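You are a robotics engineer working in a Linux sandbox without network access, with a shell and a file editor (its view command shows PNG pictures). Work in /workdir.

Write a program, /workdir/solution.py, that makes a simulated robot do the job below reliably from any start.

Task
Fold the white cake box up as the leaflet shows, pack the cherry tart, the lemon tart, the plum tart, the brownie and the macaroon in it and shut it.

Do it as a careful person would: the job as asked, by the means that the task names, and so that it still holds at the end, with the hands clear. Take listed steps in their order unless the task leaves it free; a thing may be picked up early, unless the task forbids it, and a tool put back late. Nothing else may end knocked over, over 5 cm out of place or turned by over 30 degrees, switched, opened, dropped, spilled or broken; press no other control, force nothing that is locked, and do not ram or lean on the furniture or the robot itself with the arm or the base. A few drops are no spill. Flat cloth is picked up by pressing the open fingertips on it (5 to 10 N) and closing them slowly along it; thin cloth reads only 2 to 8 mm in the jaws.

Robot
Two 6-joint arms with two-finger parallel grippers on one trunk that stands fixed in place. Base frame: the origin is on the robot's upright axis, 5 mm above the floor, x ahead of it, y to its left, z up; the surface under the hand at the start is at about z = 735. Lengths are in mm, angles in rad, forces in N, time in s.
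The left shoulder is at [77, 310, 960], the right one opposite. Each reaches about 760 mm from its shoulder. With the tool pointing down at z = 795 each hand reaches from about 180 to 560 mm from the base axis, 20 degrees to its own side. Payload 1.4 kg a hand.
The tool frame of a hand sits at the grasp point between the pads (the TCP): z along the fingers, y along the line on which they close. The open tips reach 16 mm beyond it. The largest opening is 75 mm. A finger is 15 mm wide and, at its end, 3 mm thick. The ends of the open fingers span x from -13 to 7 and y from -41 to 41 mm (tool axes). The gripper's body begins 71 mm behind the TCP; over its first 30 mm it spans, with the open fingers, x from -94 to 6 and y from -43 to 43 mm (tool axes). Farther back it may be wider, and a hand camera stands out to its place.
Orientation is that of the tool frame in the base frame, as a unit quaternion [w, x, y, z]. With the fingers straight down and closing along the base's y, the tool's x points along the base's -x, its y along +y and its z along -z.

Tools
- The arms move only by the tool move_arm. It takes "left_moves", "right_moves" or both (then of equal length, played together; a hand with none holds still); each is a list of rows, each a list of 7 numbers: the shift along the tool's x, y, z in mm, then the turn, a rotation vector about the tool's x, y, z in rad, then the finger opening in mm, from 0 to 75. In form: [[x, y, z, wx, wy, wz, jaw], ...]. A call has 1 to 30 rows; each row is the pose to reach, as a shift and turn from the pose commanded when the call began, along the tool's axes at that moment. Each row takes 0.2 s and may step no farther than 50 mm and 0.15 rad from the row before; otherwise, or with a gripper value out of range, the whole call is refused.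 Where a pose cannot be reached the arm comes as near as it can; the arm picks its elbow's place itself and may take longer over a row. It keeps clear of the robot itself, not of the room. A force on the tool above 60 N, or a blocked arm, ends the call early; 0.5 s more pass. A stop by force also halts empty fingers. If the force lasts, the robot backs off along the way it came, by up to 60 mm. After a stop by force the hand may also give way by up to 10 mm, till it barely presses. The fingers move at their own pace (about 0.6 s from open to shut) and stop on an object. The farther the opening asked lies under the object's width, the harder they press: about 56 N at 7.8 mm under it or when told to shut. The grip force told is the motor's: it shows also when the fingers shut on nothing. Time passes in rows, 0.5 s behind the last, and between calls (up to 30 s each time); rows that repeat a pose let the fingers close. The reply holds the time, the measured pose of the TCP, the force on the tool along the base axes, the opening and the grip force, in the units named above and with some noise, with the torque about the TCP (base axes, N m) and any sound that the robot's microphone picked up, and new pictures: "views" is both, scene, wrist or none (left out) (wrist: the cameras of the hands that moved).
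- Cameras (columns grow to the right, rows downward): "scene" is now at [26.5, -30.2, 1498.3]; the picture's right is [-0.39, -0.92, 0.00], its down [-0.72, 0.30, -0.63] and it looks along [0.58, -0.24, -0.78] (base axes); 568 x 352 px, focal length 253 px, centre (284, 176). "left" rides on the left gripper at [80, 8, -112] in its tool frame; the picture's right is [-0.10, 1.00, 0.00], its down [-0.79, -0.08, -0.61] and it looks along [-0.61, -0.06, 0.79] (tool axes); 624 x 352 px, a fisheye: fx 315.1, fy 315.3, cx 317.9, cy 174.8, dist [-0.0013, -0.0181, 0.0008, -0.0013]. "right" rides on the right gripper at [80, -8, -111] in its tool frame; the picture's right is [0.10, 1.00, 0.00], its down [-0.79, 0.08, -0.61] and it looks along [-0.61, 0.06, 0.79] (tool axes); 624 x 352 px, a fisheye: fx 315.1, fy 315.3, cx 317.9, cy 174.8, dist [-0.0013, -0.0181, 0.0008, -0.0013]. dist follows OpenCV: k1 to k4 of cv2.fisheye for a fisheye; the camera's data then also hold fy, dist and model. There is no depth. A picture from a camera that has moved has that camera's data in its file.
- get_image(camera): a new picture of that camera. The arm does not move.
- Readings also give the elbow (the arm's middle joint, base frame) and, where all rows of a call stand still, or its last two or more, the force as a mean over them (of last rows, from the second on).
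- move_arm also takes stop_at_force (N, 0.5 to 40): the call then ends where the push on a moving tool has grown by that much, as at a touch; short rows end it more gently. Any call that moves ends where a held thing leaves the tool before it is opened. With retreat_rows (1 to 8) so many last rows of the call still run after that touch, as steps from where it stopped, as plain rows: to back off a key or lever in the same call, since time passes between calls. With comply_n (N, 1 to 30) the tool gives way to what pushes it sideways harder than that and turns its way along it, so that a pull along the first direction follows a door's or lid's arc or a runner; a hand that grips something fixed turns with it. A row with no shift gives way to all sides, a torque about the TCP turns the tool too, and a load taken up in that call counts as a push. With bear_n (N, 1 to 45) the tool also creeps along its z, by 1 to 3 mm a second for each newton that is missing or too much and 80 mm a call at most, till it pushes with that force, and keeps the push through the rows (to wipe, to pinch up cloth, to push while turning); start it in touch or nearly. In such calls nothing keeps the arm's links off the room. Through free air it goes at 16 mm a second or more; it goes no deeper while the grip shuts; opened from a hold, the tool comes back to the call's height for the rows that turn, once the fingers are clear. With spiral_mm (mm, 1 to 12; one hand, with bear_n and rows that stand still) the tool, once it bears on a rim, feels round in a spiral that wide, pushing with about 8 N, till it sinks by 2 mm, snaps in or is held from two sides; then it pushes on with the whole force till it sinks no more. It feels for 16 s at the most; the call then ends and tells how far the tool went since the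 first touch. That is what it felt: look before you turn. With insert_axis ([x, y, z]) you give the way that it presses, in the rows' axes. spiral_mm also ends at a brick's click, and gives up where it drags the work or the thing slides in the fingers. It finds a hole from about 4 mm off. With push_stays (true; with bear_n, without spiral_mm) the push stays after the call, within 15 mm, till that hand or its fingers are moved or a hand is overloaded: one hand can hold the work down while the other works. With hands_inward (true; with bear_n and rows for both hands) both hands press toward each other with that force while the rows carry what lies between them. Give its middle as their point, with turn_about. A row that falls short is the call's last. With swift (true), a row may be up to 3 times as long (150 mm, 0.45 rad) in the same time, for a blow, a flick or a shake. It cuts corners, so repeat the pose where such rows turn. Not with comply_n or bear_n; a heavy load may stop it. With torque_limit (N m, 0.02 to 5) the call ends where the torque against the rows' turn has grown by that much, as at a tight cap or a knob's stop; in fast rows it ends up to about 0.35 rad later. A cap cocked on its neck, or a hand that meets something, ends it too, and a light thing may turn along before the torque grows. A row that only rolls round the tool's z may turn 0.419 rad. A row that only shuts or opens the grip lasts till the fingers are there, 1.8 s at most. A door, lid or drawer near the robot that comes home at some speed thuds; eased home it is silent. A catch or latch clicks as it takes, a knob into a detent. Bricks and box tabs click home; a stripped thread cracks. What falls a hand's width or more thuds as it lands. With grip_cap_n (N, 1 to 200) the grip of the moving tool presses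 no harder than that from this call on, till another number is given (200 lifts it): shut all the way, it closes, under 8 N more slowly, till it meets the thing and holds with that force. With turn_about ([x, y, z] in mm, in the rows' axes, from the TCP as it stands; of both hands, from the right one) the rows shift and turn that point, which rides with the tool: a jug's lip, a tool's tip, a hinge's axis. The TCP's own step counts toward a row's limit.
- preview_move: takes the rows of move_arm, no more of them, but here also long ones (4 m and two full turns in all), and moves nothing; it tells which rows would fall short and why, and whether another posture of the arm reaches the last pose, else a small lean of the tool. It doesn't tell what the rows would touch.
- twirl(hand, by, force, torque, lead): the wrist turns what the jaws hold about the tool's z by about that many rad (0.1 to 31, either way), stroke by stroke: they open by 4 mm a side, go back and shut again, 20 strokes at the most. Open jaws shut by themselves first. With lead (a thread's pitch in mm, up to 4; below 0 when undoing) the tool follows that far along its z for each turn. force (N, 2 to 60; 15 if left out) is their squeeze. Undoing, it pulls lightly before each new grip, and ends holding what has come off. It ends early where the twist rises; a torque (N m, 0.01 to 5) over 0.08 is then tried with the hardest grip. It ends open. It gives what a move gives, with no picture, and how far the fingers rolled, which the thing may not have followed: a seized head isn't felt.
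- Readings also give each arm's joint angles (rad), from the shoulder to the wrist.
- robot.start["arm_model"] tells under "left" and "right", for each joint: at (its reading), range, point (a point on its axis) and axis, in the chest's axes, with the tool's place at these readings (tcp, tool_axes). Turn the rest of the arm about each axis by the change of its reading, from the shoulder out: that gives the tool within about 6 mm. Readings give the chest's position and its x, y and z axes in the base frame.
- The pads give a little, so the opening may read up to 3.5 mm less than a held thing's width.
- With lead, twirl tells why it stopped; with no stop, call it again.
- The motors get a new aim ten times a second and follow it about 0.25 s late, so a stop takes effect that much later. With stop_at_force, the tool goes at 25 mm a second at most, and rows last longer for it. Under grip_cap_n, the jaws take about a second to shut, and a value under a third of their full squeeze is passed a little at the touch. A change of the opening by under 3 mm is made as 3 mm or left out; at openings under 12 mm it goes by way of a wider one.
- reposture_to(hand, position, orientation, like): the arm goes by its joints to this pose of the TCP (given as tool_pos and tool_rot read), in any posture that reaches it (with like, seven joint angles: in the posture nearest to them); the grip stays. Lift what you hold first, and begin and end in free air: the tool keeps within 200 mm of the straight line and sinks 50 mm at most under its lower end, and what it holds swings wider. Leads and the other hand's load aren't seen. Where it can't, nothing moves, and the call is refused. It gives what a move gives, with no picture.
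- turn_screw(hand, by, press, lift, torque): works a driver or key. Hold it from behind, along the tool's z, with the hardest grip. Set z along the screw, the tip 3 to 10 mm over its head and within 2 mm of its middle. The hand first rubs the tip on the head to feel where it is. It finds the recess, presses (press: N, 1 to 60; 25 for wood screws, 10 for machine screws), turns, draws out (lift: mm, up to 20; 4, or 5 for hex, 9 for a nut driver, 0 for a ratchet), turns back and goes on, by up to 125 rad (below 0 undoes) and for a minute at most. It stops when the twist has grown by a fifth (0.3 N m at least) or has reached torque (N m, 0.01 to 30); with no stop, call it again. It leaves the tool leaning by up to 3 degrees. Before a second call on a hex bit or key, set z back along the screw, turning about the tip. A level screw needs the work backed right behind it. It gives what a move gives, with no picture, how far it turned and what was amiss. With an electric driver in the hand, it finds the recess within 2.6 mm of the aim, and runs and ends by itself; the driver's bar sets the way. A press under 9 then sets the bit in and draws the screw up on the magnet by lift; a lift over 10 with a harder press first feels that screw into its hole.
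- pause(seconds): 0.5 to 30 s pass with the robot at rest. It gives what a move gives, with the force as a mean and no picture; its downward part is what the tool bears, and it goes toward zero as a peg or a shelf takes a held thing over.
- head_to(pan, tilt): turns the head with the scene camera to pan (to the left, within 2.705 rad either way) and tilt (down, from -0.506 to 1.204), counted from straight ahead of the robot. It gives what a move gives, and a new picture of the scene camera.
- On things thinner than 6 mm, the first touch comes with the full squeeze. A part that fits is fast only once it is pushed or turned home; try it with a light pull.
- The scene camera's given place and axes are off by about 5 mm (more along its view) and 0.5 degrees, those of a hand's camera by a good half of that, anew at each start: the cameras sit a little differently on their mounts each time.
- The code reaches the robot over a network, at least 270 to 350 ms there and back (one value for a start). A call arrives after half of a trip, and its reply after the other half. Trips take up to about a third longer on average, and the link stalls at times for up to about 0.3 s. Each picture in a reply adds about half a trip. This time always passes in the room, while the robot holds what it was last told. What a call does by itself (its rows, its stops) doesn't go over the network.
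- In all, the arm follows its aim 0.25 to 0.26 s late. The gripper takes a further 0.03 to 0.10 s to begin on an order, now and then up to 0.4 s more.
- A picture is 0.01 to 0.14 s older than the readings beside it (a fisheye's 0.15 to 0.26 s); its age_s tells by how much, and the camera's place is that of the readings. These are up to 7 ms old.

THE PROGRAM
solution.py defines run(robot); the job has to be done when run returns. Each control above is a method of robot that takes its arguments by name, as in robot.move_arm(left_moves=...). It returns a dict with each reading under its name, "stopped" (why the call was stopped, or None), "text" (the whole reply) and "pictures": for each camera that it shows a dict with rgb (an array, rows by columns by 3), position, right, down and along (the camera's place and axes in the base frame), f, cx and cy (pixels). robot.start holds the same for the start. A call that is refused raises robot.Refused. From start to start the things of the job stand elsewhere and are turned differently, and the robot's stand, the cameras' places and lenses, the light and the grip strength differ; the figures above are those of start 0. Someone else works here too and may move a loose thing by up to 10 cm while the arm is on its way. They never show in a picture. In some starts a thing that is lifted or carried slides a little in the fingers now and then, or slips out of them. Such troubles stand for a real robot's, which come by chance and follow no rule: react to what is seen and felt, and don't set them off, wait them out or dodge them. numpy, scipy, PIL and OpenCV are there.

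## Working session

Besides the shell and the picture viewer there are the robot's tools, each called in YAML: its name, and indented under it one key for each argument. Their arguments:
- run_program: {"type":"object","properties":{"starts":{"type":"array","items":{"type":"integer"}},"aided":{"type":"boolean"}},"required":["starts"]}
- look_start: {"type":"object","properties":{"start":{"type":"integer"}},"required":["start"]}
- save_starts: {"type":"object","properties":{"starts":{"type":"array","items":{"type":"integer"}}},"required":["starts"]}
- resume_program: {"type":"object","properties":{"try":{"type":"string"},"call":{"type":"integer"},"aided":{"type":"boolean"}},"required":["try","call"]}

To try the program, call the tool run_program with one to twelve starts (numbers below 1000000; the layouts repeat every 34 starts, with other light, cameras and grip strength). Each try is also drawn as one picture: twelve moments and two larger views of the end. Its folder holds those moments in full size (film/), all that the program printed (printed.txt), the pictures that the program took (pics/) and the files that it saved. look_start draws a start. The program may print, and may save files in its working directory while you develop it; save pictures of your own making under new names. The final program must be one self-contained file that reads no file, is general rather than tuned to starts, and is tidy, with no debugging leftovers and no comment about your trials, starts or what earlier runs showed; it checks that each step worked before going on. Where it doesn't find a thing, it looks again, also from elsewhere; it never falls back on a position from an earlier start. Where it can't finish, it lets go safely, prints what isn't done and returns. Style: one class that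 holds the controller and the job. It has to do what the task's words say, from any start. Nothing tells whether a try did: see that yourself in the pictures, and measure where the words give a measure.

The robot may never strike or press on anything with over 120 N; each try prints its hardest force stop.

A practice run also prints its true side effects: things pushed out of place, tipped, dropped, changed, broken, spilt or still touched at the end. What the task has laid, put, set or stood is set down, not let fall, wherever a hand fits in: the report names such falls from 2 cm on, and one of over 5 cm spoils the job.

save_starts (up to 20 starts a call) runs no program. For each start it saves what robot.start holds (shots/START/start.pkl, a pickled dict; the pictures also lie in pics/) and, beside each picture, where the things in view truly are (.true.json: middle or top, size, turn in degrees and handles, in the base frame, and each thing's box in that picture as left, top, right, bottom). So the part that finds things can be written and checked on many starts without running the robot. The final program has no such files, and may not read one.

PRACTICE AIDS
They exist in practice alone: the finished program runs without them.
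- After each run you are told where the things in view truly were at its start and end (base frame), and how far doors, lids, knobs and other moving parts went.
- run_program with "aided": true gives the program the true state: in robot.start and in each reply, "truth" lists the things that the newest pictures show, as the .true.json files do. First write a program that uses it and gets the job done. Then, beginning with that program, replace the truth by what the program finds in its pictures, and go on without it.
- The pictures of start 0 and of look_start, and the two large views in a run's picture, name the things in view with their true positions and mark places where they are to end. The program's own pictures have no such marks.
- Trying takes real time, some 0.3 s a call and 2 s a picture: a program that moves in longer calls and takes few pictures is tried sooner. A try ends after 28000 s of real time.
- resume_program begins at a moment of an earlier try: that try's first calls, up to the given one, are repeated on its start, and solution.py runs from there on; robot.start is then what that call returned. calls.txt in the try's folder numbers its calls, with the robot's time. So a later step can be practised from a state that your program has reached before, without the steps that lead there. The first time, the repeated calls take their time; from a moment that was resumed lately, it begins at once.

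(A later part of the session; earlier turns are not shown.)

run_program:
  starts: [5,12,14,15]
  aided: true

```text
start 5: the program ran to its end; ended at 188 s after 44 calls; force stops 0; side effects: none; picture: runs/051_start5/film.png
truly, at the start (base frame, mm): white cake box middle [427.0, -176.0, 751.0], turned -161.0 degrees; cherry tart middle [368.0, 200.0, 773.0], turned 180.0 degrees; white cake box inside top [427.0, -177.0, 753.0], turned -161.0 degrees; lemon tart middle [448.0, 199.0, 773.0], turned -143.0 degrees; plum tart middle [528.0, 198.0, 773.0], turned -106.0 degrees; brownie middle [403.0, 125.0, 774.0], turned -172.0 degrees; macaroon middle [493.0, 124.0, 774.0], turned 180.0 degrees; white cake box right front ear middle [281.0, -111.0, 751.0], turned to 0.0 degrees (shut 90.0, open 0.0); white cake box wall top middle [384.0, -52.0, 751.0], turned to -0.0 degrees (shut 90.0, open 0.0); white cake box inner wall middle [376.0, -30.0, 751.0], turned to 0.0 degrees (shut 90.0, open 0.0); white cake box front wall middle [392.0, -74.0, 751.0], turned to -0.0 degrees (shut 90.0, open 0.0); white cake box right side middle [316.0, -214.0, 751.0], turned to 0.0 degrees (shut 90.0, open 0.0); white cake box right back ear middle [351.0, -315.0, 751.0], turned to 0.0 degrees (shut 90.0, open 0.0); white cake box left front ear middle [502.0, -35.0, 751.0], turned to 0.0 degrees (shut 90.0, open 0.0); white cake box back wall middle [462.0, -277.0, 751.0], turned to -0.0 degrees (shut 90.0, open 0.0); white cake box left side middle [537.0, -138.0, 751.0], turned to 0.0 degrees (shut 90.0, open 0.0)
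truly, at the end (base frame, mm): white cake box middle [428.0, -278.0, 752.0], turned 162.0 degrees; cherry tart middle [368.0, 200.0, 773.0], turned 180.0 degrees; white cake box inside top [428.0, -280.0, 753.0], turned 162.0 degrees; lemon tart middle [448.0, 199.0, 773.0], turned -143.0 degrees; plum tart middle [528.0, 198.0, 773.0], turned -106.0 degrees; brownie middle [403.0, 125.0, 774.0], turned -172.0 degrees; white cake box right side middle [333.0, -247.0, 772.0], turned to 79.0 degrees (shut 90.0, open 0.0); white cake box right front ear middle [366.0, -143.0, 771.0], turned to -2.6 degrees (shut 90.0, open 0.0); white cake box front wall middle [462.0, -176.0, 752.0], turned to 0.0 degrees (shut 90.0, open 0.0); white cake box wall top middle [470.0, -154.0, 752.0], turned to -0.0 degrees (shut 90.0, open 0.0); white cake box inner wall middle [477.0, -132.0, 752.0], turned to -0.0 degrees (shut 90.0, open 0.0); white cake box right back ear middle [299.0, -347.0, 771.0], turned to -2.6 degrees (shut 90.0, open 0.0); white cake box back wall middle [394.0, -380.0, 752.0], turned to -0.0 degrees (shut 90.0, open 0.0); white cake box left side middle [524.0, -310.0, 772.0], turned to 77.0 degrees (shut 90.0, open 0.0); white cake box left front ear middle [558.0, -207.0, 771.0], turned to 0.5 degrees (shut 90.0, open 0.0); white cake box left back ear middle [490.0, -411.0, 771.0], turned to 0.5 degrees (shut 90.0, open 0.0)
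truly, parts that move: white cake box right front ear turns from 90 (shut) to 0 (open) degrees: 0 at the start, -17.6 to 0 on the way, -2.6 at the end; white cake box wall top turns from 90 (shut) to 0 (open) degrees: -0 at the start, -0 to -0 on the way, -0 at the end; white cake box inner wall turns from 90 (shut) to 0 (open) degrees: 0 at the start, 0 to 0 on the way, -0 at the end; white cake box front wall turns from 90 (shut) to 0 (open) degrees: -0 at the start, -0 to 0.1 on the way, 0 at the end; white cake box right side turns from 90 (shut) to 0 (open) degrees: 0 at the start, 0 to 142.6 on the way, 79 at the end; white cake box right back ear turns from 90 (shut) to 0 (open) degrees: 0 at the start, -17.5 to 0 on the way, -2.6 at the end; white cake box left front ear turns from 90 (shut) to 0 (open) degrees: 0 at the start, -10.8 to 0.5 on the way, 0.5 at the end; white cake box back wall turns from 90 (shut) to 0 (open) degrees: -0 at the start, -0 to 0.4 on the way, -0 at the end
Stopped, since the left camera does not show its fingertips clearly. Not done: fold the back ears in, fold the front ears in, crease the top of the front wall, fold the front wall up, roll the inner wall over, lock the tabs, fold the right wing in, fold the left wing in, fold the flap in, fold the back wall up.

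start 12: the program ran to its end; ended at 189 s after 43 calls; force stops 0; side effects: cake box inner is still touched; picture: runs/051_start12/film.png
truly, at the start (base frame, mm): white cake box middle [457.0, -122.0, 743.0], turned 158.0 degrees; cherry tart middle [433.0, 292.0, 765.0], turned 67.0 degrees; white cake box inside top [456.0, -124.0, 745.0], turned 158.0 degrees; lemon tart middle [400.0, 219.0, 765.0], turned 104.0 degrees; plum tart middle [368.0, 146.0, 765.0], turned 141.0 degrees; brownie middle [350.0, 290.0, 766.0], turned 75.0 degrees; macaroon middle [314.0, 208.0, 766.0], turned 67.0 degrees; cooling board middle [366.0, 234.0, 748.0], turned 157.0 degrees; white cake box right side middle [348.0, -79.0, 743.0], turned to 0.0 degrees (shut 90.0, open 0.0); white cake box right back ear middle [309.0, -178.0, 743.0], turned to 0.0 degrees (shut 90.0, open 0.0); white cake box right front ear middle [388.0, 22.0, 743.0], turned to 0.0 degrees (shut 90.0, open 0.0); white cake box back wall middle [417.0, -222.0, 743.0], turned to -0.0 degrees (shut 90.0, open 0.0); white cake box right lid wing middle [278.0, -279.0, 743.0], turned to 0.0 degrees (shut 90.0, open 0.0); white cake box front wall middle [496.0, -23.0, 743.0], turned to -0.0 degrees (shut 90.0, open 0.0); white cake box wall top middle [505.0, 0.0, 743.0], turned to -0.0 degrees (shut 90.0, open 0.0); white cake box inner wall middle [514.0, 21.0, 743.0], turned to 0.0 degrees (shut 90.0, open 0.0)
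truly, at the end (base frame, mm): white cake box middle [505.0, -125.0, 743.0], turned 174.0 degrees; cherry tart middle [433.0, 292.0, 765.0], turned 67.0 degrees; white cake box inside top [505.0, -127.0, 745.0], turned 174.0 degrees; lemon tart middle [400.0, 219.0, 765.0], turned 104.0 degrees; plum tart middle [368.0, 146.0, 765.0], turned 141.0 degrees; brownie middle [350.0, 290.0, 766.0], turned 75.0 degrees; macaroon middle [314.0, 208.0, 766.0], turned 67.0 degrees; white cake box inner wall middle [522.0, 29.0, 743.0], turned to 0.3 degrees (shut 90.0, open 0.0); white cake box wall top middle [519.0, 5.0, 743.0], turned to -0.2 degrees (shut 90.0, open 0.0); white cake box front wall middle [517.0, -18.0, 743.0], turned to -0.0 degrees (shut 90.0, open 0.0); white cake box right back ear middle [398.0, -220.0, 764.0], turned to 9.3 degrees (shut 90.0, open 0.0); white cake box right front ear middle [417.0, -6.0, 764.0], turned to 0.9 degrees (shut 90.0, open 0.0); white cake box right side middle [405.0, -114.0, 764.0], turned to 79.1 degrees (shut 90.0, open 0.0); white cake box left front ear middle [615.0, -27.0, 764.0], turned to 1.0 degrees (shut 90.0, open 0.0); white cake box back wall middle [494.0, -232.0, 743.0], turned to 0.0 degrees (shut 90.0, open 0.0); white cake box right lid wing middle [376.0, -324.0, 743.0], turned to 0.2 degrees (shut 90.0, open 0.0)
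truly, parts that move: white cake box right side turns from 90 (shut) to 0 (open) degrees: 0 at the start, 0 to 141.4 on the way, 79.1 at the end; white cake box right back ear turns from 90 (shut) to 0 (open) degrees: 0 at the start, -14.8 to 10 on the way, 9.3 at the end; white cake box right front ear turns from 90 (shut) to 0 (open) degrees: 0 at the start, -14.9 to 1.2 on the way, 0.9 at the end; white cake box back wall turns from 90 (shut) to 0 (open) degrees: -0 at the start, -0.3 to 0.1 on the way, 0 at the end; white cake box right lid wing turns from 90 (shut) to 0 (open) degrees: 0 at the start, 0 to 0.2 on the way, 0.2 at the end; white cake box front wall turns from 90 (shut) to 0 (open) degrees: -0 at the start, -0.1 to 0.1 on the way, -0 at the end; white cake box wall top turns from 90 (shut) to 0 (open) degrees: -0 at the start, -0.2 to -0 on the way, -0.2 at the end; white cake box inner wall turns from 90 (shut) to 0 (open) degrees: 0 at the start, 0 to 0.3 on the way, 0.3 at the end
Stopped, since an ear springs back too far. Not done: fold the back ears in, fold the front ears in, crease the top of the front wall, fold the front wall up, roll the inner wall over, lock the tabs, fold the right wing in, fold the left wing in, fold the flap in, fold the back wall up.

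start 14: the program ran to its end; ended at 117 s after 30 calls; force stops 0; side effects: none; picture: runs/051_start14/film.png
truly, at the start (base frame, mm): white cake box middle [394.0, -280.0, 737.0], turned 165.0 degrees; cherry tart middle [428.0, 33.0, 758.0], turned -72.0 degrees; white cake box inside top [394.0, -282.0, 739.0], turned 165.0 degrees; lemon tart middle [405.0, 109.0, 758.0], turned -35.0 degrees; plum tart middle [381.0, 186.0, 758.0], turned 2.0 degrees; brownie middle [489.0, 89.0, 759.0], turned -64.0 degrees; macaroon middle [462.0, 175.0, 760.0], turned -72.0 degrees; white cake box right front ear middle [309.0, -145.0, 737.0], turned to -0.0 degrees (shut 90.0, open 0.0); white cake box right side middle [281.0, -250.0, 737.0], turned to -0.0 degrees (shut 90.0, open 0.0); white cake box front wall middle [422.0, -177.0, 737.0], turned to -0.1 degrees (shut 90.0, open 0.0); cooling board middle [440.0, 121.0, 741.0], turned 18.0 degrees; white cake box wall top middle [428.0, -154.0, 737.0], turned to 0.0 degrees (shut 90.0, open 0.0); white cake box inner wall middle [434.0, -131.0, 737.0], turned to 0.0 degrees (shut 90.0, open 0.0); white cake box right back ear middle [254.0, -353.0, 737.0], turned to 0.0 degrees (shut 90.0, open 0.0); white cake box back wall middle [366.0, -384.0, 737.0], turned to -0.0 degrees (shut 90.0, open 0.0); white cake box left front ear middle [535.0, -206.0, 737.0], turned to -0.0 degrees (shut 90.0, open 0.0)
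truly, at the end (base frame, mm): white cake box middle [362.0, -203.0, 737.0], turned 177.0 degrees; cherry tart middle [428.0, 33.0, 758.0], turned -72.0 degrees; white cake box inside top [362.0, -205.0, 739.0], turned 177.0 degrees; lemon tart middle [405.0, 109.0, 758.0], turned -35.0 degrees; plum tart middle [381.0, 186.0, 758.0], turned 2.0 degrees; brownie middle [489.0, 89.0, 759.0], turned -64.0 degrees; macaroon middle [462.0, 175.0, 760.0], turned -72.0 degrees; white cake box left side middle [462.0, -208.0, 757.0], turned to 77.9 degrees (shut 90.0, open 0.0); white cake box left back ear middle [457.0, -315.0, 757.0], turned to 0.9 degrees (shut 90.0, open 0.0); white cake box left front ear middle [467.0, -99.0, 757.0], turned to 0.9 degrees (shut 90.0, open 0.0); white cake box back wall middle [356.0, -310.0, 737.0], turned to 0.0 degrees (shut 90.0, open 0.0); white cake box front wall middle [367.0, -96.0, 737.0], turned to 0.1 degrees (shut 90.0, open 0.0); white cake box wall top middle [368.0, -72.0, 737.0], turned to -0.0 degrees (shut 90.0, open 0.0); white cake box inner wall middle [369.0, -49.0, 737.0], turned to -0.0 degrees (shut 90.0, open 0.0); white cake box right side middle [261.0, -198.0, 757.0], turned to 78.5 degrees (shut 90.0, open 0.0); box leaflet middle [647.0, -320.0, 868.0], turned -97.0 degrees
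truly, parts that move: white cake box right front ear turns from 90 (shut) to 0 (open) degrees: -0 at the start, -16.2 to -0 on the way, -1 at the end; white cake box right side turns from 90 (shut) to 0 (open) degrees: -0 at the start, -0 to 141.8 on the way, 78.5 at the end; white cake box front wall turns from 90 (shut) to 0 (open) degrees: -0.1 at the start, -0.1 to 0.1 on the way, 0.1 at the end; white cake box wall top turns from 90 (shut) to 0 (open) degrees: 0 at the start, 0 to 0 on the way, -0 at the end; white cake box inner wall turns from 90 (shut) to 0 (open) degrees: 0 at the start, 0 to 0 on the way, -0 at the end; white cake box right back ear turns from 90 (shut) to 0 (open) degrees: 0 at the start, -16.2 to 0 on the way, -1 at the end; white cake box back wall turns from 90 (shut) to 0 (open) degrees: -0 at the start, -0 to 0.1 on the way, 0 at the end; white cake box left front ear turns from 90 (shut) to 0 (open) degrees: -0 at the start, -12.5 to 0.9 on the way, 0.9 at the end
Stopped, since the arms do not reach. Not done: fold the back ears in, fold the front ears in, crease the top of the front wall, fold the front wall up, roll the inner wall over, lock the tabs, fold the right wing in, fold the left wing in, fold the flap in, fold the back wall up.

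start 15: the program ran to its end; ended at 243 s after 61 calls; force stops 0; side effects: cake box inner is still touched; picture: runs/051_start15/film.png
truly, at the start (base frame, mm): white cake box middle [378.0, -174.0, 751.0], turned 145.0 degrees; cherry tart middle [509.0, 173.0, 772.0], turned 37.0 degrees; white cake box inside top [377.0, -175.0, 752.0], turned 145.0 degrees; lemon tart middle [444.0, 126.0, 772.0], turned 74.0 degrees; plum tart middle [380.0, 78.0, 772.0], turned 111.0 degrees; brownie middle [436.0, 212.0, 773.0], turned 45.0 degrees; macaroon middle [363.0, 158.0, 774.0], turned 37.0 degrees; white cake box right side middle [282.0, -107.0, 751.0], turned to 0.0 degrees (shut 90.0, open 0.0); white cake box right back ear middle [221.0, -194.0, 751.0], turned to 0.0 degrees (shut 90.0, open 0.0); white cake box right front ear middle [345.0, -18.0, 751.0], turned to 0.0 degrees (shut 90.0, open 0.0); white cake box back wall middle [316.0, -262.0, 751.0], turned to -0.0 degrees (shut 90.0, open 0.0); white cake box front wall middle [439.0, -86.0, 751.0], turned to -0.0 degrees (shut 90.0, open 0.0); white cake box wall top middle [453.0, -67.0, 751.0], turned to -0.0 degrees (shut 90.0, open 0.0); cooling board middle [422.0, 155.0, 755.0], turned 127.0 degrees; white cake box inner wall middle [467.0, -47.0, 751.0], turned to 0.0 degrees (shut 90.0, open 0.0); white cake box left side middle [474.0, -241.0, 751.0], turned to 0.0 degrees (shut 90.0, open 0.0)
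truly, at the end (base frame, mm): white cake box middle [402.0, -273.0, 751.0], turned -173.0 degrees; white cake box inside top [403.0, -275.0, 752.0], turned -173.0 degrees; lemon tart middle [444.0, 126.0, 772.0], turned 74.0 degrees; plum tart middle [380.0, 78.0, 772.0], turned 111.0 degrees; macaroon middle [363.0, 158.0, 774.0], turned 37.0 degrees; white cake box inner wall middle [385.0, -120.0, 751.0], turned to 0.2 degrees (shut 90.0, open 0.0); white cake box wall top middle [387.0, -143.0, 751.0], turned to -0.1 degrees (shut 90.0, open 0.0); white cake box front wall middle [390.0, -167.0, 751.0], turned to -0.1 degrees (shut 90.0, open 0.0); white cake box right back ear middle [316.0, -391.0, 771.0], turned to 0.9 degrees (shut 90.0, open 0.0); white cake box right side middle [304.0, -285.0, 771.0], turned to 81.8 degrees (shut 90.0, open 0.0); white cake box right front ear middle [290.0, -177.0, 771.0], turned to -1.8 degrees (shut 90.0, open 0.0); white cake box left front ear middle [490.0, -154.0, 771.0], turned to -3.3 degrees (shut 90.0, open 0.0); white cake box back wall middle [415.0, -380.0, 751.0], turned to -0.0 degrees (shut 90.0, open 0.0); white cake box right lid wing middle [320.0, -496.0, 751.0], turned to 0.2 degrees (shut 90.0, open 0.0); white cake box left side middle [501.0, -262.0, 771.0], turned to 82.9 degrees (shut 90.0, open 0.0); white cake box lid middle [427.0, -481.0, 751.0], turned to 0.0 degrees (shut 90.0, open 0.0)
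truly, parts that move: white cake box right side turns from 90 (shut) to 0 (open) degrees: 0 at the start, 0 to 142 on the way, 81.8 at the end; white cake box right back ear turns from 90 (shut) to 0 (open) degrees: 0 at the start, -16.8 to 1.2 on the way, 0.9 at the end; white cake box right front ear turns from 90 (shut) to 0 (open) degrees: 0 at the start, -16.9 to 0 on the way, -1.8 at the end; white cake box back wall turns from 90 (shut) to 0 (open) degrees: -0 at the start, -0 to 0.1 on the way, -0 at the end; white cake box front wall turns from 90 (shut) to 0 (open) degrees: -0 at the start, -0.1 to 0.1 on the way, -0.1 at the end; white cake box wall top turns from 90 (shut) to 0 (open) degrees: -0 at the start, -0.2 to -0 on the way, -0.1 at the end; white cake box inner wall turns from 90 (shut) to 0 (open) degrees: 0 at the start, 0 to 0.3 on the way, 0.2 at the end; white cake box left side turns from 90 (shut) to 0 (open) degrees: 0 at the start, 0 to 144.7 on the way, 82.9 at the end
Stopped, since an ear springs back too far. Not done: fold the back ears in, fold the front ears in, crease the top of the front wall, fold the front wall up, roll the inner wall over, lock the tabs, fold the right wing in, fold the left wing in, fold the flap in, fold the back wall up.
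```

```bash
cd /workdir; for n in 5 12 14 15; do echo == $n; cut -c1-130 runs/051_start$n/notes.txt; done
```

```text
== 5
  3   tips right True [-0.5 -1.5  2.1]
  3   see 0.98 moved [-5.6  2.3  0. ]  ERR box[ 3.9  5.5 -4.4] 0.3 t0
  4   see 0.98   ERR box[ 3.3  5.4 -4.2] 0.3 t0
  4 FOLD THE RIGHT SIDE UP r-1/-25/0 room 21 cpu 0
  8   bend sideR plan 58 jaw 50 w 57 g 9.6
  9   see 0.96 sideR=26  
 11   bend sideR plan 163 jaw 11 w 45 g 10.0
 12   see 0.92 sideR=48   ERR box[ 3.2  4.7 -3.7] 0.4 t0
 14   bend sideR plan 163 jaw 13 w 21 g 12.0
 15   see 0.81 sideR=79  
 15 FOLD THE LEFT SIDE UP r-1/50/-12 room 19 cpu 0
 22   bend sideL plan 58 jaw 50 w 52 g 0.2
 23   see 0.87 sideL=0  
 25   bend sideL plan 58 jaw 50 w 49 g 0.0
 26   see 0.86 sideL=6   ERR box[ 2.8  3.2 -4.7] 0.2 t0
 30   bend sideL plan 65 jaw 48 w 55 g 10.7
 31   see 0.87 sideL=29   ERR box[ 3.4  3.2 -5.4] 0.2 t0
 33   bend sideL plan 163 jaw 11 w 22 g 8.1
 34   see 0.80 sideL=77   ERR box[ 3.6  2.3 -5.5] 0.2 t0
 34 SLIDE [ 431.6 -169.7  199.2] -> [ 430. -275.  161.]
 34   grip (sideR r+1/0/0) 17 of 17
 35   see 0.78   ERR box[ 1.8  4.  -5.4] 0.1 t0
 38   see 0.85   ERR box[ 2.1  4.6 -5.5] -0.4 t0
 38 FOLD THE BACK EARS IN ((front l+1/0/20 70 -35) (r+1/0/20 r+1/0/20)) room 29 cpu 14
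 41   tips left False [ 0. -0. -0.]
 41   see 0.88   ERR box[ 2.8  4.6 -4.6] -0.4 t0
 42   tips left False [-0. -0.  0.]
 43   tips left False [-0. -0.  0.]
 44   tips left False [ 0.  0. -0.]
 44 EXC Trouble('the left camera does not show its fingertips clearly') ['work:1435', 'fold_ears:1107', 'calibrate:824']
 44 END t 188 cpu 22
== 12
  3   tips right True [ 0.7 -0.6  0.8]
  3   see 0.97 moved [-6.6 -1.8  0.2] 
  4 FOLD THE RIGHT SIDE UP r+1/-25/0 room 42 cpu 0
  8   bend sideR plan 58 jaw 50 w 57 g 12.4
  9   see 0.94 sideR=25  
 11   bend sideR plan 163 jaw 11 w 43 g 9.8
 12   see 0.83 sideR=49  
 14   bend sideR plan 163 jaw 13 w 22 g 9.5
 15   see 0.83 sideR=79  
 15 FOLD THE LEFT SIDE UP r-1/25/12 room 29 cpu 0
 16   see 0.70  
 18   bend sideL plan 58 jaw 50 w 58 g 9.6
 19   see 0.68 sideL=25  
 21   bend sideL plan 163 jaw 11 w 44 g 8.1
 22   see 0.67 sideL=47  
 24   bend sideL plan 163 jaw 13 w 22 g 11.0
 25   see 0.65 sideL=76  
 27   bend sideL plan 163 jaw 13 w 23 g 8.9
 28   see 0.65 sideL=81  
 28 FOLD THE BACK EARS IN ((front l+1/0/20 70 -35) (r+1/0/20 r-1/0/20)) room 19 cpu 0
 31   tips left True [-1.6  1.2  0.6]
 37   see 0.78 sideR=80 bearR=5 moved [20.2 -5.2  5.8] 
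 40   see 0.77 sideR=80 bearR=8 moved [16.9 -1.5  5.4] 
 43   see 0.76 sideR=80 bearR=11 moved [13.4 -0.2  3.9] 
 43 EXC Trouble('an ear springs back too far') ['work:1435', 'fold_ears:1120']
 43 END t 188 cpu 14
== 14
  3   tips right True [-3.2 -4.   0.5]
  3   see 0.95 moved [-7.6  4.5 -0.6]  ERR box[-8.3  4.2 -5.4] -0.0 t0
  4   see 0.96   ERR box[-8.4  4.2 -4.5] 0.3 t0
  4 FOLD THE RIGHT SIDE UP r+1/50/-12 room 25 cpu 0
  5   see 0.98 moved [-3.8  0.5  0. ]  ERR box[-12.3   4.8  -3.5] 0.3 t0
  9   bend sideR plan 58 jaw 50 w 56 g 7.8
 10   see 0.97 sideR=27   ERR box[-12.4   4.4  -3.3] 0.3 t0
 12   bend sideR plan 163 jaw 11 w 43 g 9.6
 13   see 0.90 sideR=49   ERR box[-12.5   4.1  -3.3] 0.7 t0
 15   bend sideR plan 163 jaw 13 w 21 g 9.7
 16   see 0.83 sideR=78   ERR box[-11.5   4.2  -3.2] 0.1 t0
 16 SLIDE [ 379.5 -278.8  165.2] -> [ 355. -200.  177.]
 16   grip (sideR r+1/0/0) 13 of 13
 17   see 0.81   ERR box[-11.9   3.2  -3.3] -0.2 t0
 20   see 0.79   ERR box[-14.9   4.5  -3.4] 0.8 t0
 20 FOLD THE LEFT SIDE UP r-1/0/0 room 20 cpu 5
 21   see 0.76   ERR box[-14.    3.3  -3.4] 0.7 t0
 23   bend sideL plan 58 jaw 50 w 57 g 7.9
 24   see 0.74 sideL=26   ERR box[-12.7   3.7  -3.6] 0.7 t0
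 26   bend sideL plan 163 jaw 11 w 44 g 9.4
 27   see 0.75 sideL=45 moved [-7.1  0.   0.6]  ERR box[-13.8   3.7  -4.1] 0.3 t0
 29   bend sideL plan 163 jaw 13 w 24 g 8.3
 30   see 0.75 sideL=78   ERR box[-13.    3.3  -3.9] 0.6 t0
 30 EXC Trouble('the arms do not reach') ['work:1435', 'make_room:1493', 'make_room:1400']
 30 END t 117 cpu 15
== 15
  3   tips right True [ 3.9 -1.8 -0.6]
  3   see 0.93   ERR box[-11.7   3.5  -6.1] -0.1 t0
  4   see 0.88   ERR box[-10.8   4.   -4.4] -0.0 t0
  4 FOLD THE RIGHT SIDE UP r+1/50/0 room 29 cpu 0
  5   see 0.93   ERR box[-12.3   3.7  -4.8] -0.1 t0
  9   bend sideR plan 58 jaw 50 w 48 g 0.2
 10   see 0.94 sideR=5   ERR box[-12.8   3.1  -4.8] 0.1 t0
 14   bend sideR plan 64 jaw 49 w 50 g 6.6
 15   see 0.93 sideR=25   ERR box[-12.6   3.5  -4.8] -0.3 t0
 17   bend sideR plan 163 jaw 11 w 12 g 6.4
 18   see 0.78 sideR=75   ERR box[-12.4   2.5  -4.9] -0.3 t0
 20   bend sideR plan 163 jaw 13 w 14 g 7.1
 21   see 0.81 sideR=81   ERR box[-12.5   2.6  -5. ] -0.3 t0
 21 FOLD THE LEFT SIDE UP r-1/50/0 room 24 cpu 0
 22   see 0.79   ERR box[-14.    2.4  -4.6] -0.2 t0
 26   bend sideL plan 58 jaw 50 w 49 g 0.0
 27   see 0.80 sideL=-1   ERR box[-14.    2.3  -4.4] -0.3 t0
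 31   bend sideL plan 57 jaw 50 w 50 g 0.2
 32   see 0.80 sideL=2   ERR box[-14.1   2.5  -4.3] -0.3 t0
 35   bend sideL plan 60 jaw 50 w 52 g 7.7
 36   see 0.80 sideL=25   ERR box[-14.6   2.6  -4.2] -0.4 t0
 38   bend sideL plan 163 jaw 10 w 12 g 8.5
 39   see 0.71 sideL=76   ERR box[-14.2   2.6  -4.3] -0.4 t0
 41   bend sideL plan 163 jaw 13 w 14 g 7.2
 42   see 0.72 sideL=82   ERR box[-14.2   1.9  -4.2] -0.4 t0
 42 SLIDE [ 363.8 -171.1  144.6] -> [ 355. -275.  177.]
 42   grip (sideR r+1/0/0) 17 of 17
 43   see 0.78   ERR box[-14.9   2.5  -4.4] -0.5 t0
 46   see 0.78   ERR box[-14.7   2.6  -6.4] -0.0 t0
 46 FOLD THE BACK EARS IN ((front l+1/0/0 70 -35) (r+1/0/0 r+1/0/20)) room 13 cpu 9
 49   tips left False [-0. -0.  0.]
 49   see 0.79   ERR box[-12.9   0.9  -4.8] -0.2 t0
 50   tips left True [-3.4 -2.6  6.7]
 50   see 0.65 moved [-0.3 -8.6 -0.1]  ERR box[-13.2  -7.7  -5.3] -0.3 t0
 51   see 0.79 moved [-0.   3.7 -0.1]  ERR box[-13.2  -4.   -5.9] -0.5 t0
 53   see 0.76   ERR box[-13.9  -3.3  -6.5] -0.4 t0
 55   see 0.77 sideR=84 bearR=1 moved [8.9 1.1 2.8]  ERR box[-15.   -2.2  -6.1] -0.6 t0
 56   see 0.81   ERR box[-14.   -1.4  -6.6] -0.6 t0
 58   see 0.80 sideR=84 bearR=1 moved [9.3 0.1 3. ]  ERR box[-15.7  -2.3  -6.4] -0.6 t0
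 59   see 0.81   ERR box[-14.9  -1.6  -6.7] -0.5 t0
 61   see 0.78 sideR=84 bearR=1 moved [10.1  0.8  3.2]  ERR box[-14.8  -2.8  -6.6] -1.2 t0
 61 EXC Trouble('an ear springs back too far') ['work:1435', 'fold_ears:1120']
 61 END t 243 cpu 24
```

```bash
cd /workdir && rm -f /tmp/*.png; cat > dev/ov.py <<'E'
"""ov.py cols scale run:cam:call ... : pictures with the filter's overlay (state after the call's look); cam in capitals: no overlay"""
import sys; sys.path.insert(0,'/workdir/dev')
from logs import *
import solution as S
class R: pass
def at(L,n,after=True):
    rb=R(); rb.start=L[0][1]; st=S.__dict__.pop('STATE',None); s=S.Dev(rb); by={e['n']:(r,e) for _,r,e in L if e}
    s.__dict__.update(copy.deepcopy(by[n+1][1]['pre'])); s.goal={h:S.Way(*g) for h,g in s.goal.items()}; r,e=by[n]
    if not after: s.x,s.P,_,s.mount=copy.deepcopy(e['see'])
    s.log=[('',r,{})]
    return s,r,e
if __name__=='__main__':
    ims=[];lab=[];C={}; k=float(sys.argv[2])
    for a in sys.argv[3:]:
        run,c,ns=a.split(':'); run=runs(run.replace('_','_start'))[0]; L=C.setdefault(run,None) or load(run); C[run]=L
        for n in map(int,ns.split(',')):
            s,r,e=at(L,n)
            for cc,p in r['pictures'].items():
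                if cc[0] in c.lower():
                    im=s.overlay(cc,p) if cc[0] in c else cv2.resize(p['rgb'],None,fx=2,fy=2,interpolation=cv2.INTER_CUBIC)
                    if cc=='scene':
                        u,v=(2*S.project(p,S.apply(S.inverse(s.camera(cc,p)),S.apply(s.box(),[0,30,0])))).astype(int); u=np.clip(u,240,896); v=np.clip(v,135,569); im=im[v-135:v+135,u-240:u+240]
                    ims.append(cv2.resize(im,(int(624*k),int(352*k)),interpolation=cv2.INTER_AREA)); lab.append(f'{run[9:]} {cc[0]}{n}')
    sheet(ims,int(sys.argv[1]),'/tmp/a.png',1,lab)
E
python3 dev/ov.py 3 1 051_12:RS:35 051_12:r:37 051_5:l:41,42,43 051_15:l:49,50 051_12:r:25; python3 - <<'E'
import sys; sys.path.insert(0,'/workdir/dev')
from logs import *
for _,r,e in load('051_start12')[33:40]: print(e['n'],e['tag'],r['left_ft_force'],r['right_ft_force'],r['right_gripper_width'],r['right_grasp_force'])
E
```

```text
33 fold_ears/hold_down/hover [0.8, -0.4, -0.6] [0.9, -0.7, -0.2] 75.0 0.0
34 work/fold_ears/hold_down [-0.7, -0.8, 26.0] [1.4, -0.1, 0.2] 75.0 0.1
35 work/fold_ears/hover [-1.7, 0.3, 26.1] [0.4, -0.4, 0.4] 12.4 0.1
36 exp/work/fold_ears [-1.8, 0.1, 25.5] [-1.4, -0.4, 1.5] 10.5 0.0
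37 exp/work/fold_ears [-1.0, 0.3, 26.5] [0.8, 1.8, -0.9] 74.7 0.0
38 work/fold_ears/hover [-0.7, 0.4, 26.5] [0.3, 1.4, 0.0] 12.4 0.1
39 exp/work/fold_ears [-1.1, 0.6, 25.6] [-3.8, -0.9, 1.9] 10.2 0.0
```

View /tmp/a.png

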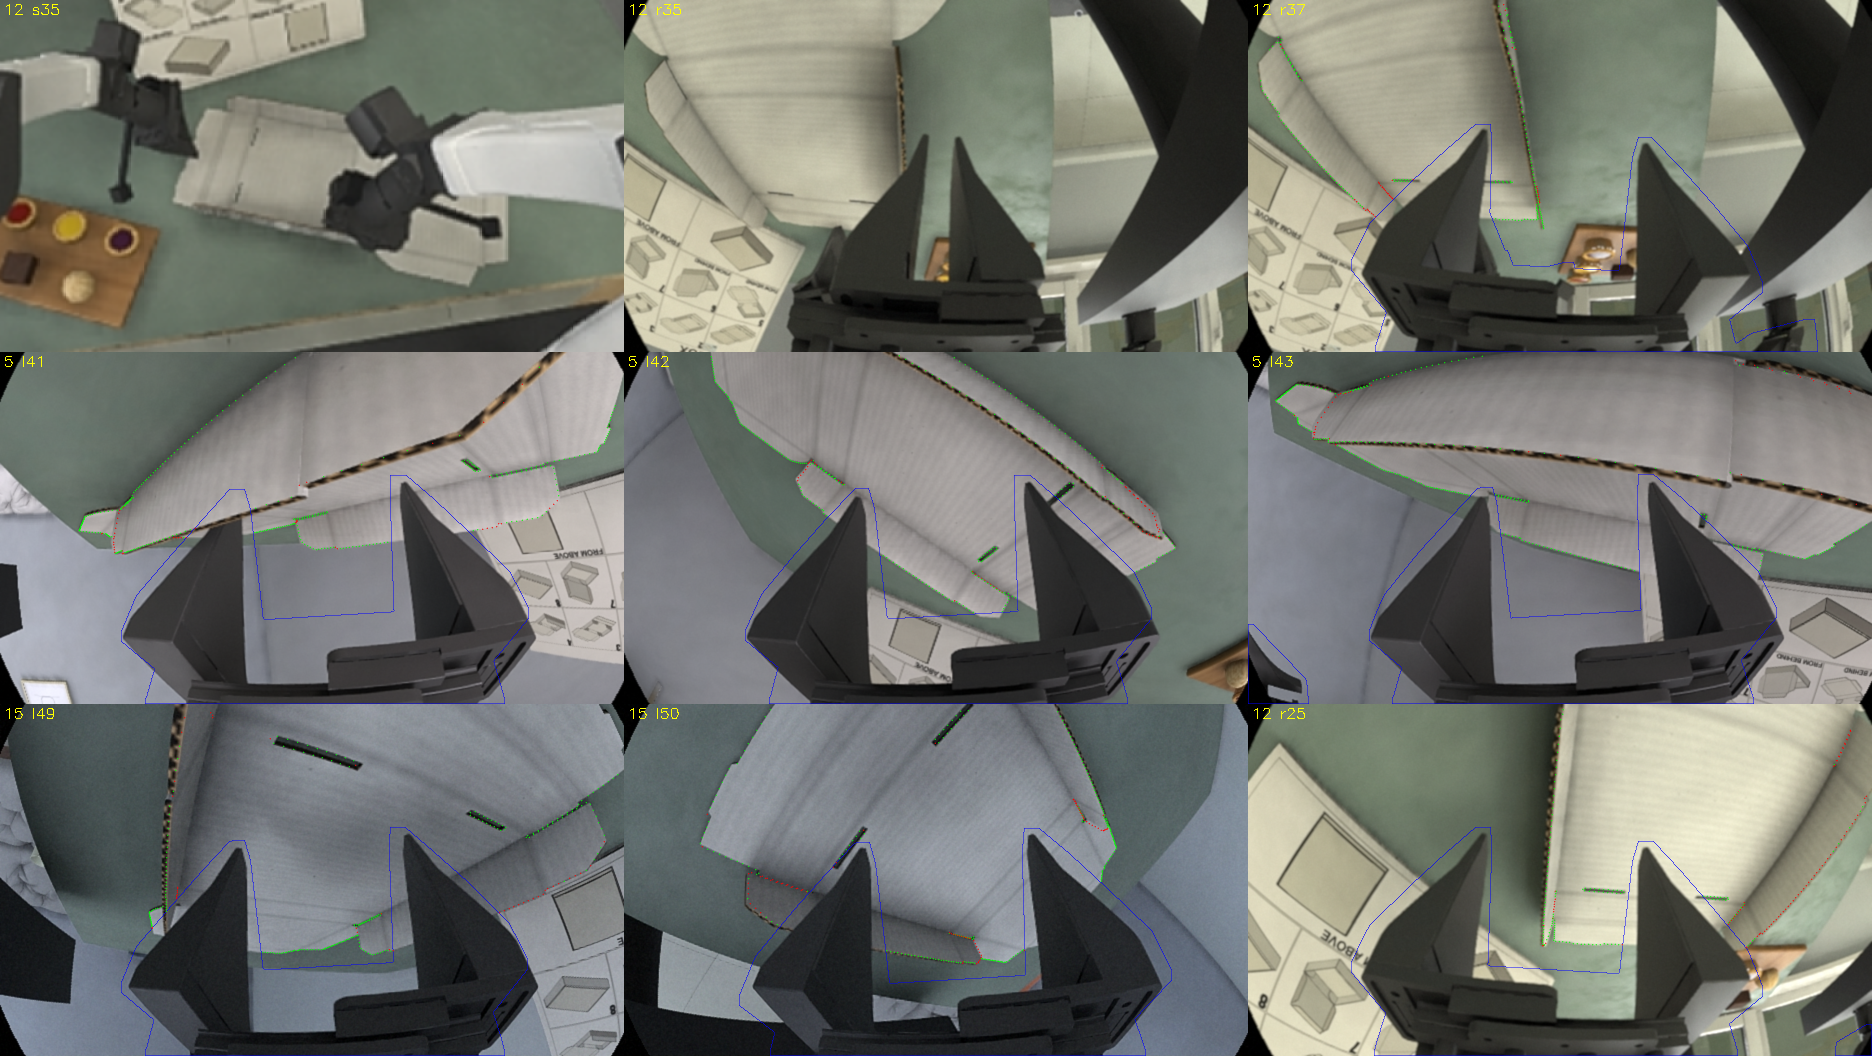

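```bash
cd /workdir && python3 - <<'E'
p=open('dev/p4_fold.py').read()
a=p.index("    def holding(self"); b=p.index("    def lift_off")
p=p[:a]+'''    def holding(self, hold, height=0., press=0.):
        """Both open fingertips on the card, or at a height above it."""
        frame = self.box() @ pose(about(UP, hold.heading), [0, hold.v, CARD])
        return self.fingertip(frame, Stance(hold.hand, -1, 0, hold.pitch), (0, height), 0, 75, (0, -press))

    def hold_down(self, hold):
        at = partial(self.holding, hold)
        self.hover(hold.hand, lambda: at(65))
        self.move(**{hold.hand: [at(65), at(6), at(-1)._replace(speed=30), at(0, PRESS)]}, speed=100, hold=1)

'''+p[b:]
p=p.replace("hand, held = hold[1].hand, self.holding","hand, held = hold.hand, self.holding").replace("OTHER[hold[1].hand]","OTHER[hold.hand]")
a=p.index("        holds = [(name, stance, out, -35)"); b=p.index("        least, hold = self.roomiest(holds, room)")
p=p[:a]+'''        places = {'bear': (('left', -90, -50), ('left', -90, -110), ('right', 90, 190)),
                  'fear': (('left', -90, -160), ('right', 90, 50))}[names[0][:4]]
        holds = [Hold(hand, v, heading + turn, 38) for hand, heading, v in places for turn in (0, -35, 35)]
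'''+p[b:]
p=p.replace("""        holds = [('back', option, -45, 18) for option in self.stances(['left'], (0, 30), (12, 24, 0))]
""","""        holds = [Hold('left', v, heading, 28) for v in (30, 0) for heading in (-90, -60, -30)]
""")
a=p.index("    def lock_ways"); b=p.index("    # ------------------------------------------------------------------ the back wall")
p=p[:a]+'''    def press_ways(self, hold):
        """Both fingertips press the top of the double wall down."""
        at = partial(self.holding, hold)
        return [at(72), at(47), at(41)._replace(speed=25), *[at(41, 28)] * 3, at(41), at(72)]

    def squeeze_ways(self, stance):
        """The jaws squeeze the double wall, bear down on it and rock it."""
        at = partial(self.fingertip, self.crease('front'), stance)
        low, high = (-3.4, 8), (-3.4, 70)
        return [at(high, 0, 40), at(low, 0, 40), *[at(low, 0, 0)] * 6, *(at(low, tilt, 0, (0, -20)) for tilt in (0, 10, 10, 10, 0)),
                at(low, 0, 0), *[at(low, 0, 40)] * 3, at(high, 0, 40)]

    def lock_stances(self):
        points = self.obstacles(box=False)
        kinds = {self.press_ways: [Hold(hand, -81.5, heading, pitch) for pitch in (10, 20, 30) for hand in HANDS for heading in (-90, 90)],
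                 self.squeeze_ways: self.stances(HANDS, [0], (0, 12, 24))}
        best = {ways: self.roomiest(options, lambda option: self.room(option.hand, ways(option)[::4], points))
                for ways, options in kinds.items()}
        return min(room for room, _ in best.values()), [(ways, option) for ways, (_, option) in best.items()]

    def lock(self, choices):
        """Works the double wall till both its tabs have been heard to click."""
        for ways, option in choices * 2:
            if self.clicks < 2:
                self.park(OTHER[option.hand])
                self.hover(option.hand, lambda: ways(option)[0])
                self.see(self.move(**{option.hand: ways(option)}, speed=70, hold=2, views='both'))
        if self.clicks < 2:
            raise Trouble('the tabs did not click home')

'''+p[b:]
open('dev/p4_fold.py','w').write(p)
p=open('dev/p0_head.py').read()
p=p.replace("# A stroke presses","""# How a hand presses on the box's middle line: where, and the heading in the box frame and the lean of its camera's side.
Hold = namedtuple('Hold', 'hand v heading pitch')

# A stroke presses""")
open('dev/p0_head.py','w').write(p)
p=open('dev/p3_survey.py').read()
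p=p.replace("""        self.scenery = {'standing': np.array([[*place, self.x[2] + z] for place in foot for z in range(10, 280, 30)]).reshape(-1, 3),
""","""        leaning_back = [[*place + .35 * z * unit(place), self.x[2] + z] for place in foot for z in range(10, 280, 30)]
        self.scenery = {'standing': np.reshape(leaning_back, (-1, 3)),
""")
p=p.replace("        found = False\n","        found, brightest = False, self.robot.start['pictures'][hand]['rgb']\n")
p=p.replace("""            found = found or self.find_fingertips(hand, reply['pictures'][hand])
""","""            brightest = np.maximum(brightest, reply['pictures'][hand]['rgb'])
            found = found or self.find_fingertips(hand, {**reply['pictures'][hand], 'rgb': brightest})
""").replace("self.vantage(hand, self.box()[:3, 3], distance, rolls)","self.vantage(hand, spot, distance, rolls)")
p=p.replace("        looks = [(205","        spot = min(apply(self.box(), [[0, -110, 0], [0, 0, 0]]), key=lambda point: np.linalg.norm(point - PARKED[hand].pose[:3, 3]))\n        looks = [(205")
open('dev/p3_survey.py','w').write(p)
p=open('dev/p2_see.py').read()
a=p.index("    @staticmethod\n    def apex_near")
p=p[:a]+'''    @staticmethod
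    def apex_near(picture, pixel, reach):
        """The end of the dark finger that points up towards this pixel, and its contrast."""
        left, top = np.round(pixel).astype(int) - reach
        grey = cv2.resize(picture['rgb'][top:top + 2 * reach + 8, left:left + 2 * reach + 1].astype(np.float32).mean(2), None,
                          fx=4, fy=4, interpolation=cv2.INTER_CUBIC)
        dark, light = np.percentile(grey[-12:], 8), np.percentile(grey[:4 * reach], 25)
        count, labels = cv2.connectedComponents((grey < (dark + light) / 2).astype(np.uint8))
        rows, columns = np.nonzero(labels == np.bincount(labels[-1], labels[-1] > 0, count).argmax())
        end = [columns[rows <= rows.min() + 8].mean() + .5, rows.min()]
        return np.array([left, top]) + np.array(end) / 4 - .5, (light - dark) * (rows.min() > 0)

    def find_fingertips(self, hand, picture):
        """Learns where the camera sits against the fingertips, from a picture of them over the white card."""
        self.mount[hand] = np.zeros(3)
        to_camera = inverse(self.camera(hand, picture)) @ self.tool(hand)
        tips = np.array([[6.5, s * (self.reading[hand + '_gripper_width'] / 2 + 1.25), 16] for s in (1, -1)])
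        pixels = project(picture, apply(to_camera, tips))
        seen, contrast = zip(*(self.apex_near(picture, self.apex_near(picture, pixel, 28)[0], 12) for pixel in pixels))
        J = np.stack([(project(picture, apply(to_camera, tips - e)) - pixels).ravel() for e in np.eye(3)], 1)
        off = (seen - pixels).ravel()
        mount = np.linalg.solve(J.T @ J + .04 * np.eye(3), J.T @ off)
        good = min(contrast) > 40 and np.abs(J @ mount - off).max() < 1.8 and np.abs(mount).max() < 15
        self.mount[hand] = mount * good
        return good
'''
open('dev/p2_see.py','w').write(p)
p=open('dev/dbg.py').read()
p=p.replace("    if isinstance(c,(tuple,list))","    if callable(c): return c.__name__[:5]\n    if isinstance(c,(tuple,list))")
open('dev/dbg.py','w').write(p)
E
dev/mk.sh; cat > /tmp/a.py <<'E'
import sys; sys.path.insert(0,'/workdir/dev')
from ov import *
for run in runs('05[01]*'):
    L=load(run); o=run[4:]
    for h in S.HANDS:
        b=L[0][1]['pictures'][h]['rgb']; k=0
        for _,r,e in L[1:-1]:
            if h in r.get('pictures',{}) and k<2:
                s,r,e=at(L,e['n']); b=np.maximum(b,r['pictures'][h]['rgb']); k+=1
                ok=s.find_fingertips(h,{**r['pictures'][h],'rgb':b}); o+=f' {h[0]}{s.mount[h]}' if ok else ' FAIL'
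    print(o)
E
python3 /tmp/a.py; W=330 dev/fk.sh 1 3 5 12 14 15 | sed 's/[0-9]* grip[^;]*;//g'; grep -h EARS /tmp/fk_{1,3,5,12,14,15}.txt
```

```text
start34 l[ 0.3  3.6 -0. ] l[0.1 3.5 0.2] r[1.9 0.9 1.5] r[1.6 0.6 1.1]
start35 l[1.4 3.2 0.9] l[1.6 3.4 1.1] r[-5.7 -1.   5.8] r[-5.5 -1.2  5.7]
start36 l[-1.3  4.8 -0.4] l[-1.4  4.7 -0.3] r[-0.4 -0.1  0. ] r[-0.5 -0.2 -0.1]
start37 l[-7.9  0.4  6.7] l[-8.2  0.5  6.3] r[-2.8  3.2  2.8] r[-2.8  3.7  2.9]
start38 l[ 0.4 -0.6 -0.3] l[ 0.3 -0.8 -0.6] r[ 1.6 -4.9 -0.1] r[ 1.3 -5.  -0.1]
start39 l[-3.7  2.2 -0.1] l[-3.4  2.  -0.6] r[ 0.1 -2.8  0. ] r[ 0.3 -2.7  0.2]
start40 l[0.2 1.5 1.9] l[-0.3  1.   2. ] r[-2.  -0.1  4.3] r[-1.8 -0.1  4.4]
start41 l[-3.3 -0.5 -0.2] l[-3.1 -0.2  0.2] r[-0.5 -1.7  0.4] r[-0.5 -1.4  0.3]
start42 l[-6.5  2.2  2.3] l[-6.4  1.9  2.2] r[-2.6  1.7 -0. ] r[-2.4  1.6  0.2]
start43 l[-1.7 -1.1  5.2] l[-1.8 -0.7  5.2] r[-4.1 -2.3  5.1] r[-4.6 -1.8  4.8]
start44 l[-2.9  0.3  3.3] l[-2.6  0.3  3. ] r[3.9 0.9 1. ] r[3.7 1.6 0.8]
start45 l[-2.8  0.1  1.4] l[-2.6  0.5  1.8] r[-1.8 -1.  -0.2] r[-2.1 -0.6 -0.6]
start12 l[-1.6  1.2  0.6] l[-1.5  1.3  0.9] r[ 0.7 -0.6  0.8] r[ 0.8 -0.6  0.6]
start14 r[-3.3 -4.   0.5] r[-3.6 -4.4  0.5]
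start15 l[-3.3 -2.9  7.1] l[-3.5 -2.6  6.6] r[ 4.  -1.8 -0.7] r[ 4.  -1.4 -0.8]
start5 FAIL FAIL r[-0.5 -1.5  2. ] r[-0.5 -1.3  1.7]
== 1:  4 DRAG [ 502.6 -192. 198.1] -> [ 462.6 -192. 198.1]; 11 SLIDE [ 462.6 -192. 198.1] -> [ 415. -150. 193.];  97 SLIDE [ 415. -150. 193.] -> [415. -75. 185.]; 111 END t 471 cpu 31;
== 3:  29 EXC Trouble('the arms do not reach') ['work:1444', 'make_room:1503', 'make_room:1409']; 29 END t 119 cpu 12;
== 5:  17 SLIDE [ 430.9 -169.6 199.4] -> [ 415. -125. 185.]; 101 END t 422 cpu 7;
== 12:  27 SLIDE [ 461.8 -117.6 158.6] -> [ 415. -100. 185.];  96 END t 405 cpu 6;
== 14:  31 EXC Trouble('the arms do not reach') ['work:1444', 'make_room:1503', 'make_room:1409']; 31 END t 127 cpu 8;
== 15:  16 SLIDE [ 368.1 -170.9 144.8] -> [ 400. -175. 185.];  89 SLIDE [ 400. -175. 185.] -> [415. -75. 185.]; 103 END t 432 cpu 33;
 24 FOLD THE BACK EARS IN ((left -50 -125 38) (r+1/0/20 r+1/0/0)) room 12 cpu 1
 39 FOLD THE FRONT EARS IN ((right 50 90 38) (l-1/0/30 l+1/0/30)) room 25 cpu 0
 16 FOLD THE BACK EARS IN ((left -110 -125 38) (r-1/0/20 r+1/0/0)) room 23 cpu 0
 21 FOLD THE BACK EARS IN ((left -50 -90 38) (r+1/0/30 r-1/0/30)) room 20 cpu 1
 33 FOLD THE FRONT EARS IN ((right 50 90 38) (l-1/0/30 l+1/0/30)) room 25 cpu 0
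 16 FOLD THE BACK EARS IN ((left -110 -55 38) (r+1/0/20 r-1/0/20)) room 32 cpu 0
 31 FOLD THE FRONT EARS IN ((right 50 90 38) (l-1/0/30 l+1/0/30)) room 25 cpu 1
 17 FOLD THE BACK EARS IN ((left -110 -55 38) (r+1/0/0 r+1/0/20)) room 15 cpu 1
 20 FOLD THE BACK EARS IN ((left -110 -125 38) (r+1/0/20 r-1/0/30)) room 17 cpu 28
 33 FOLD THE FRONT EARS IN ((right 50 90 38) (l-1/0/30 l+1/0/30)) room 15 cpu 1
```

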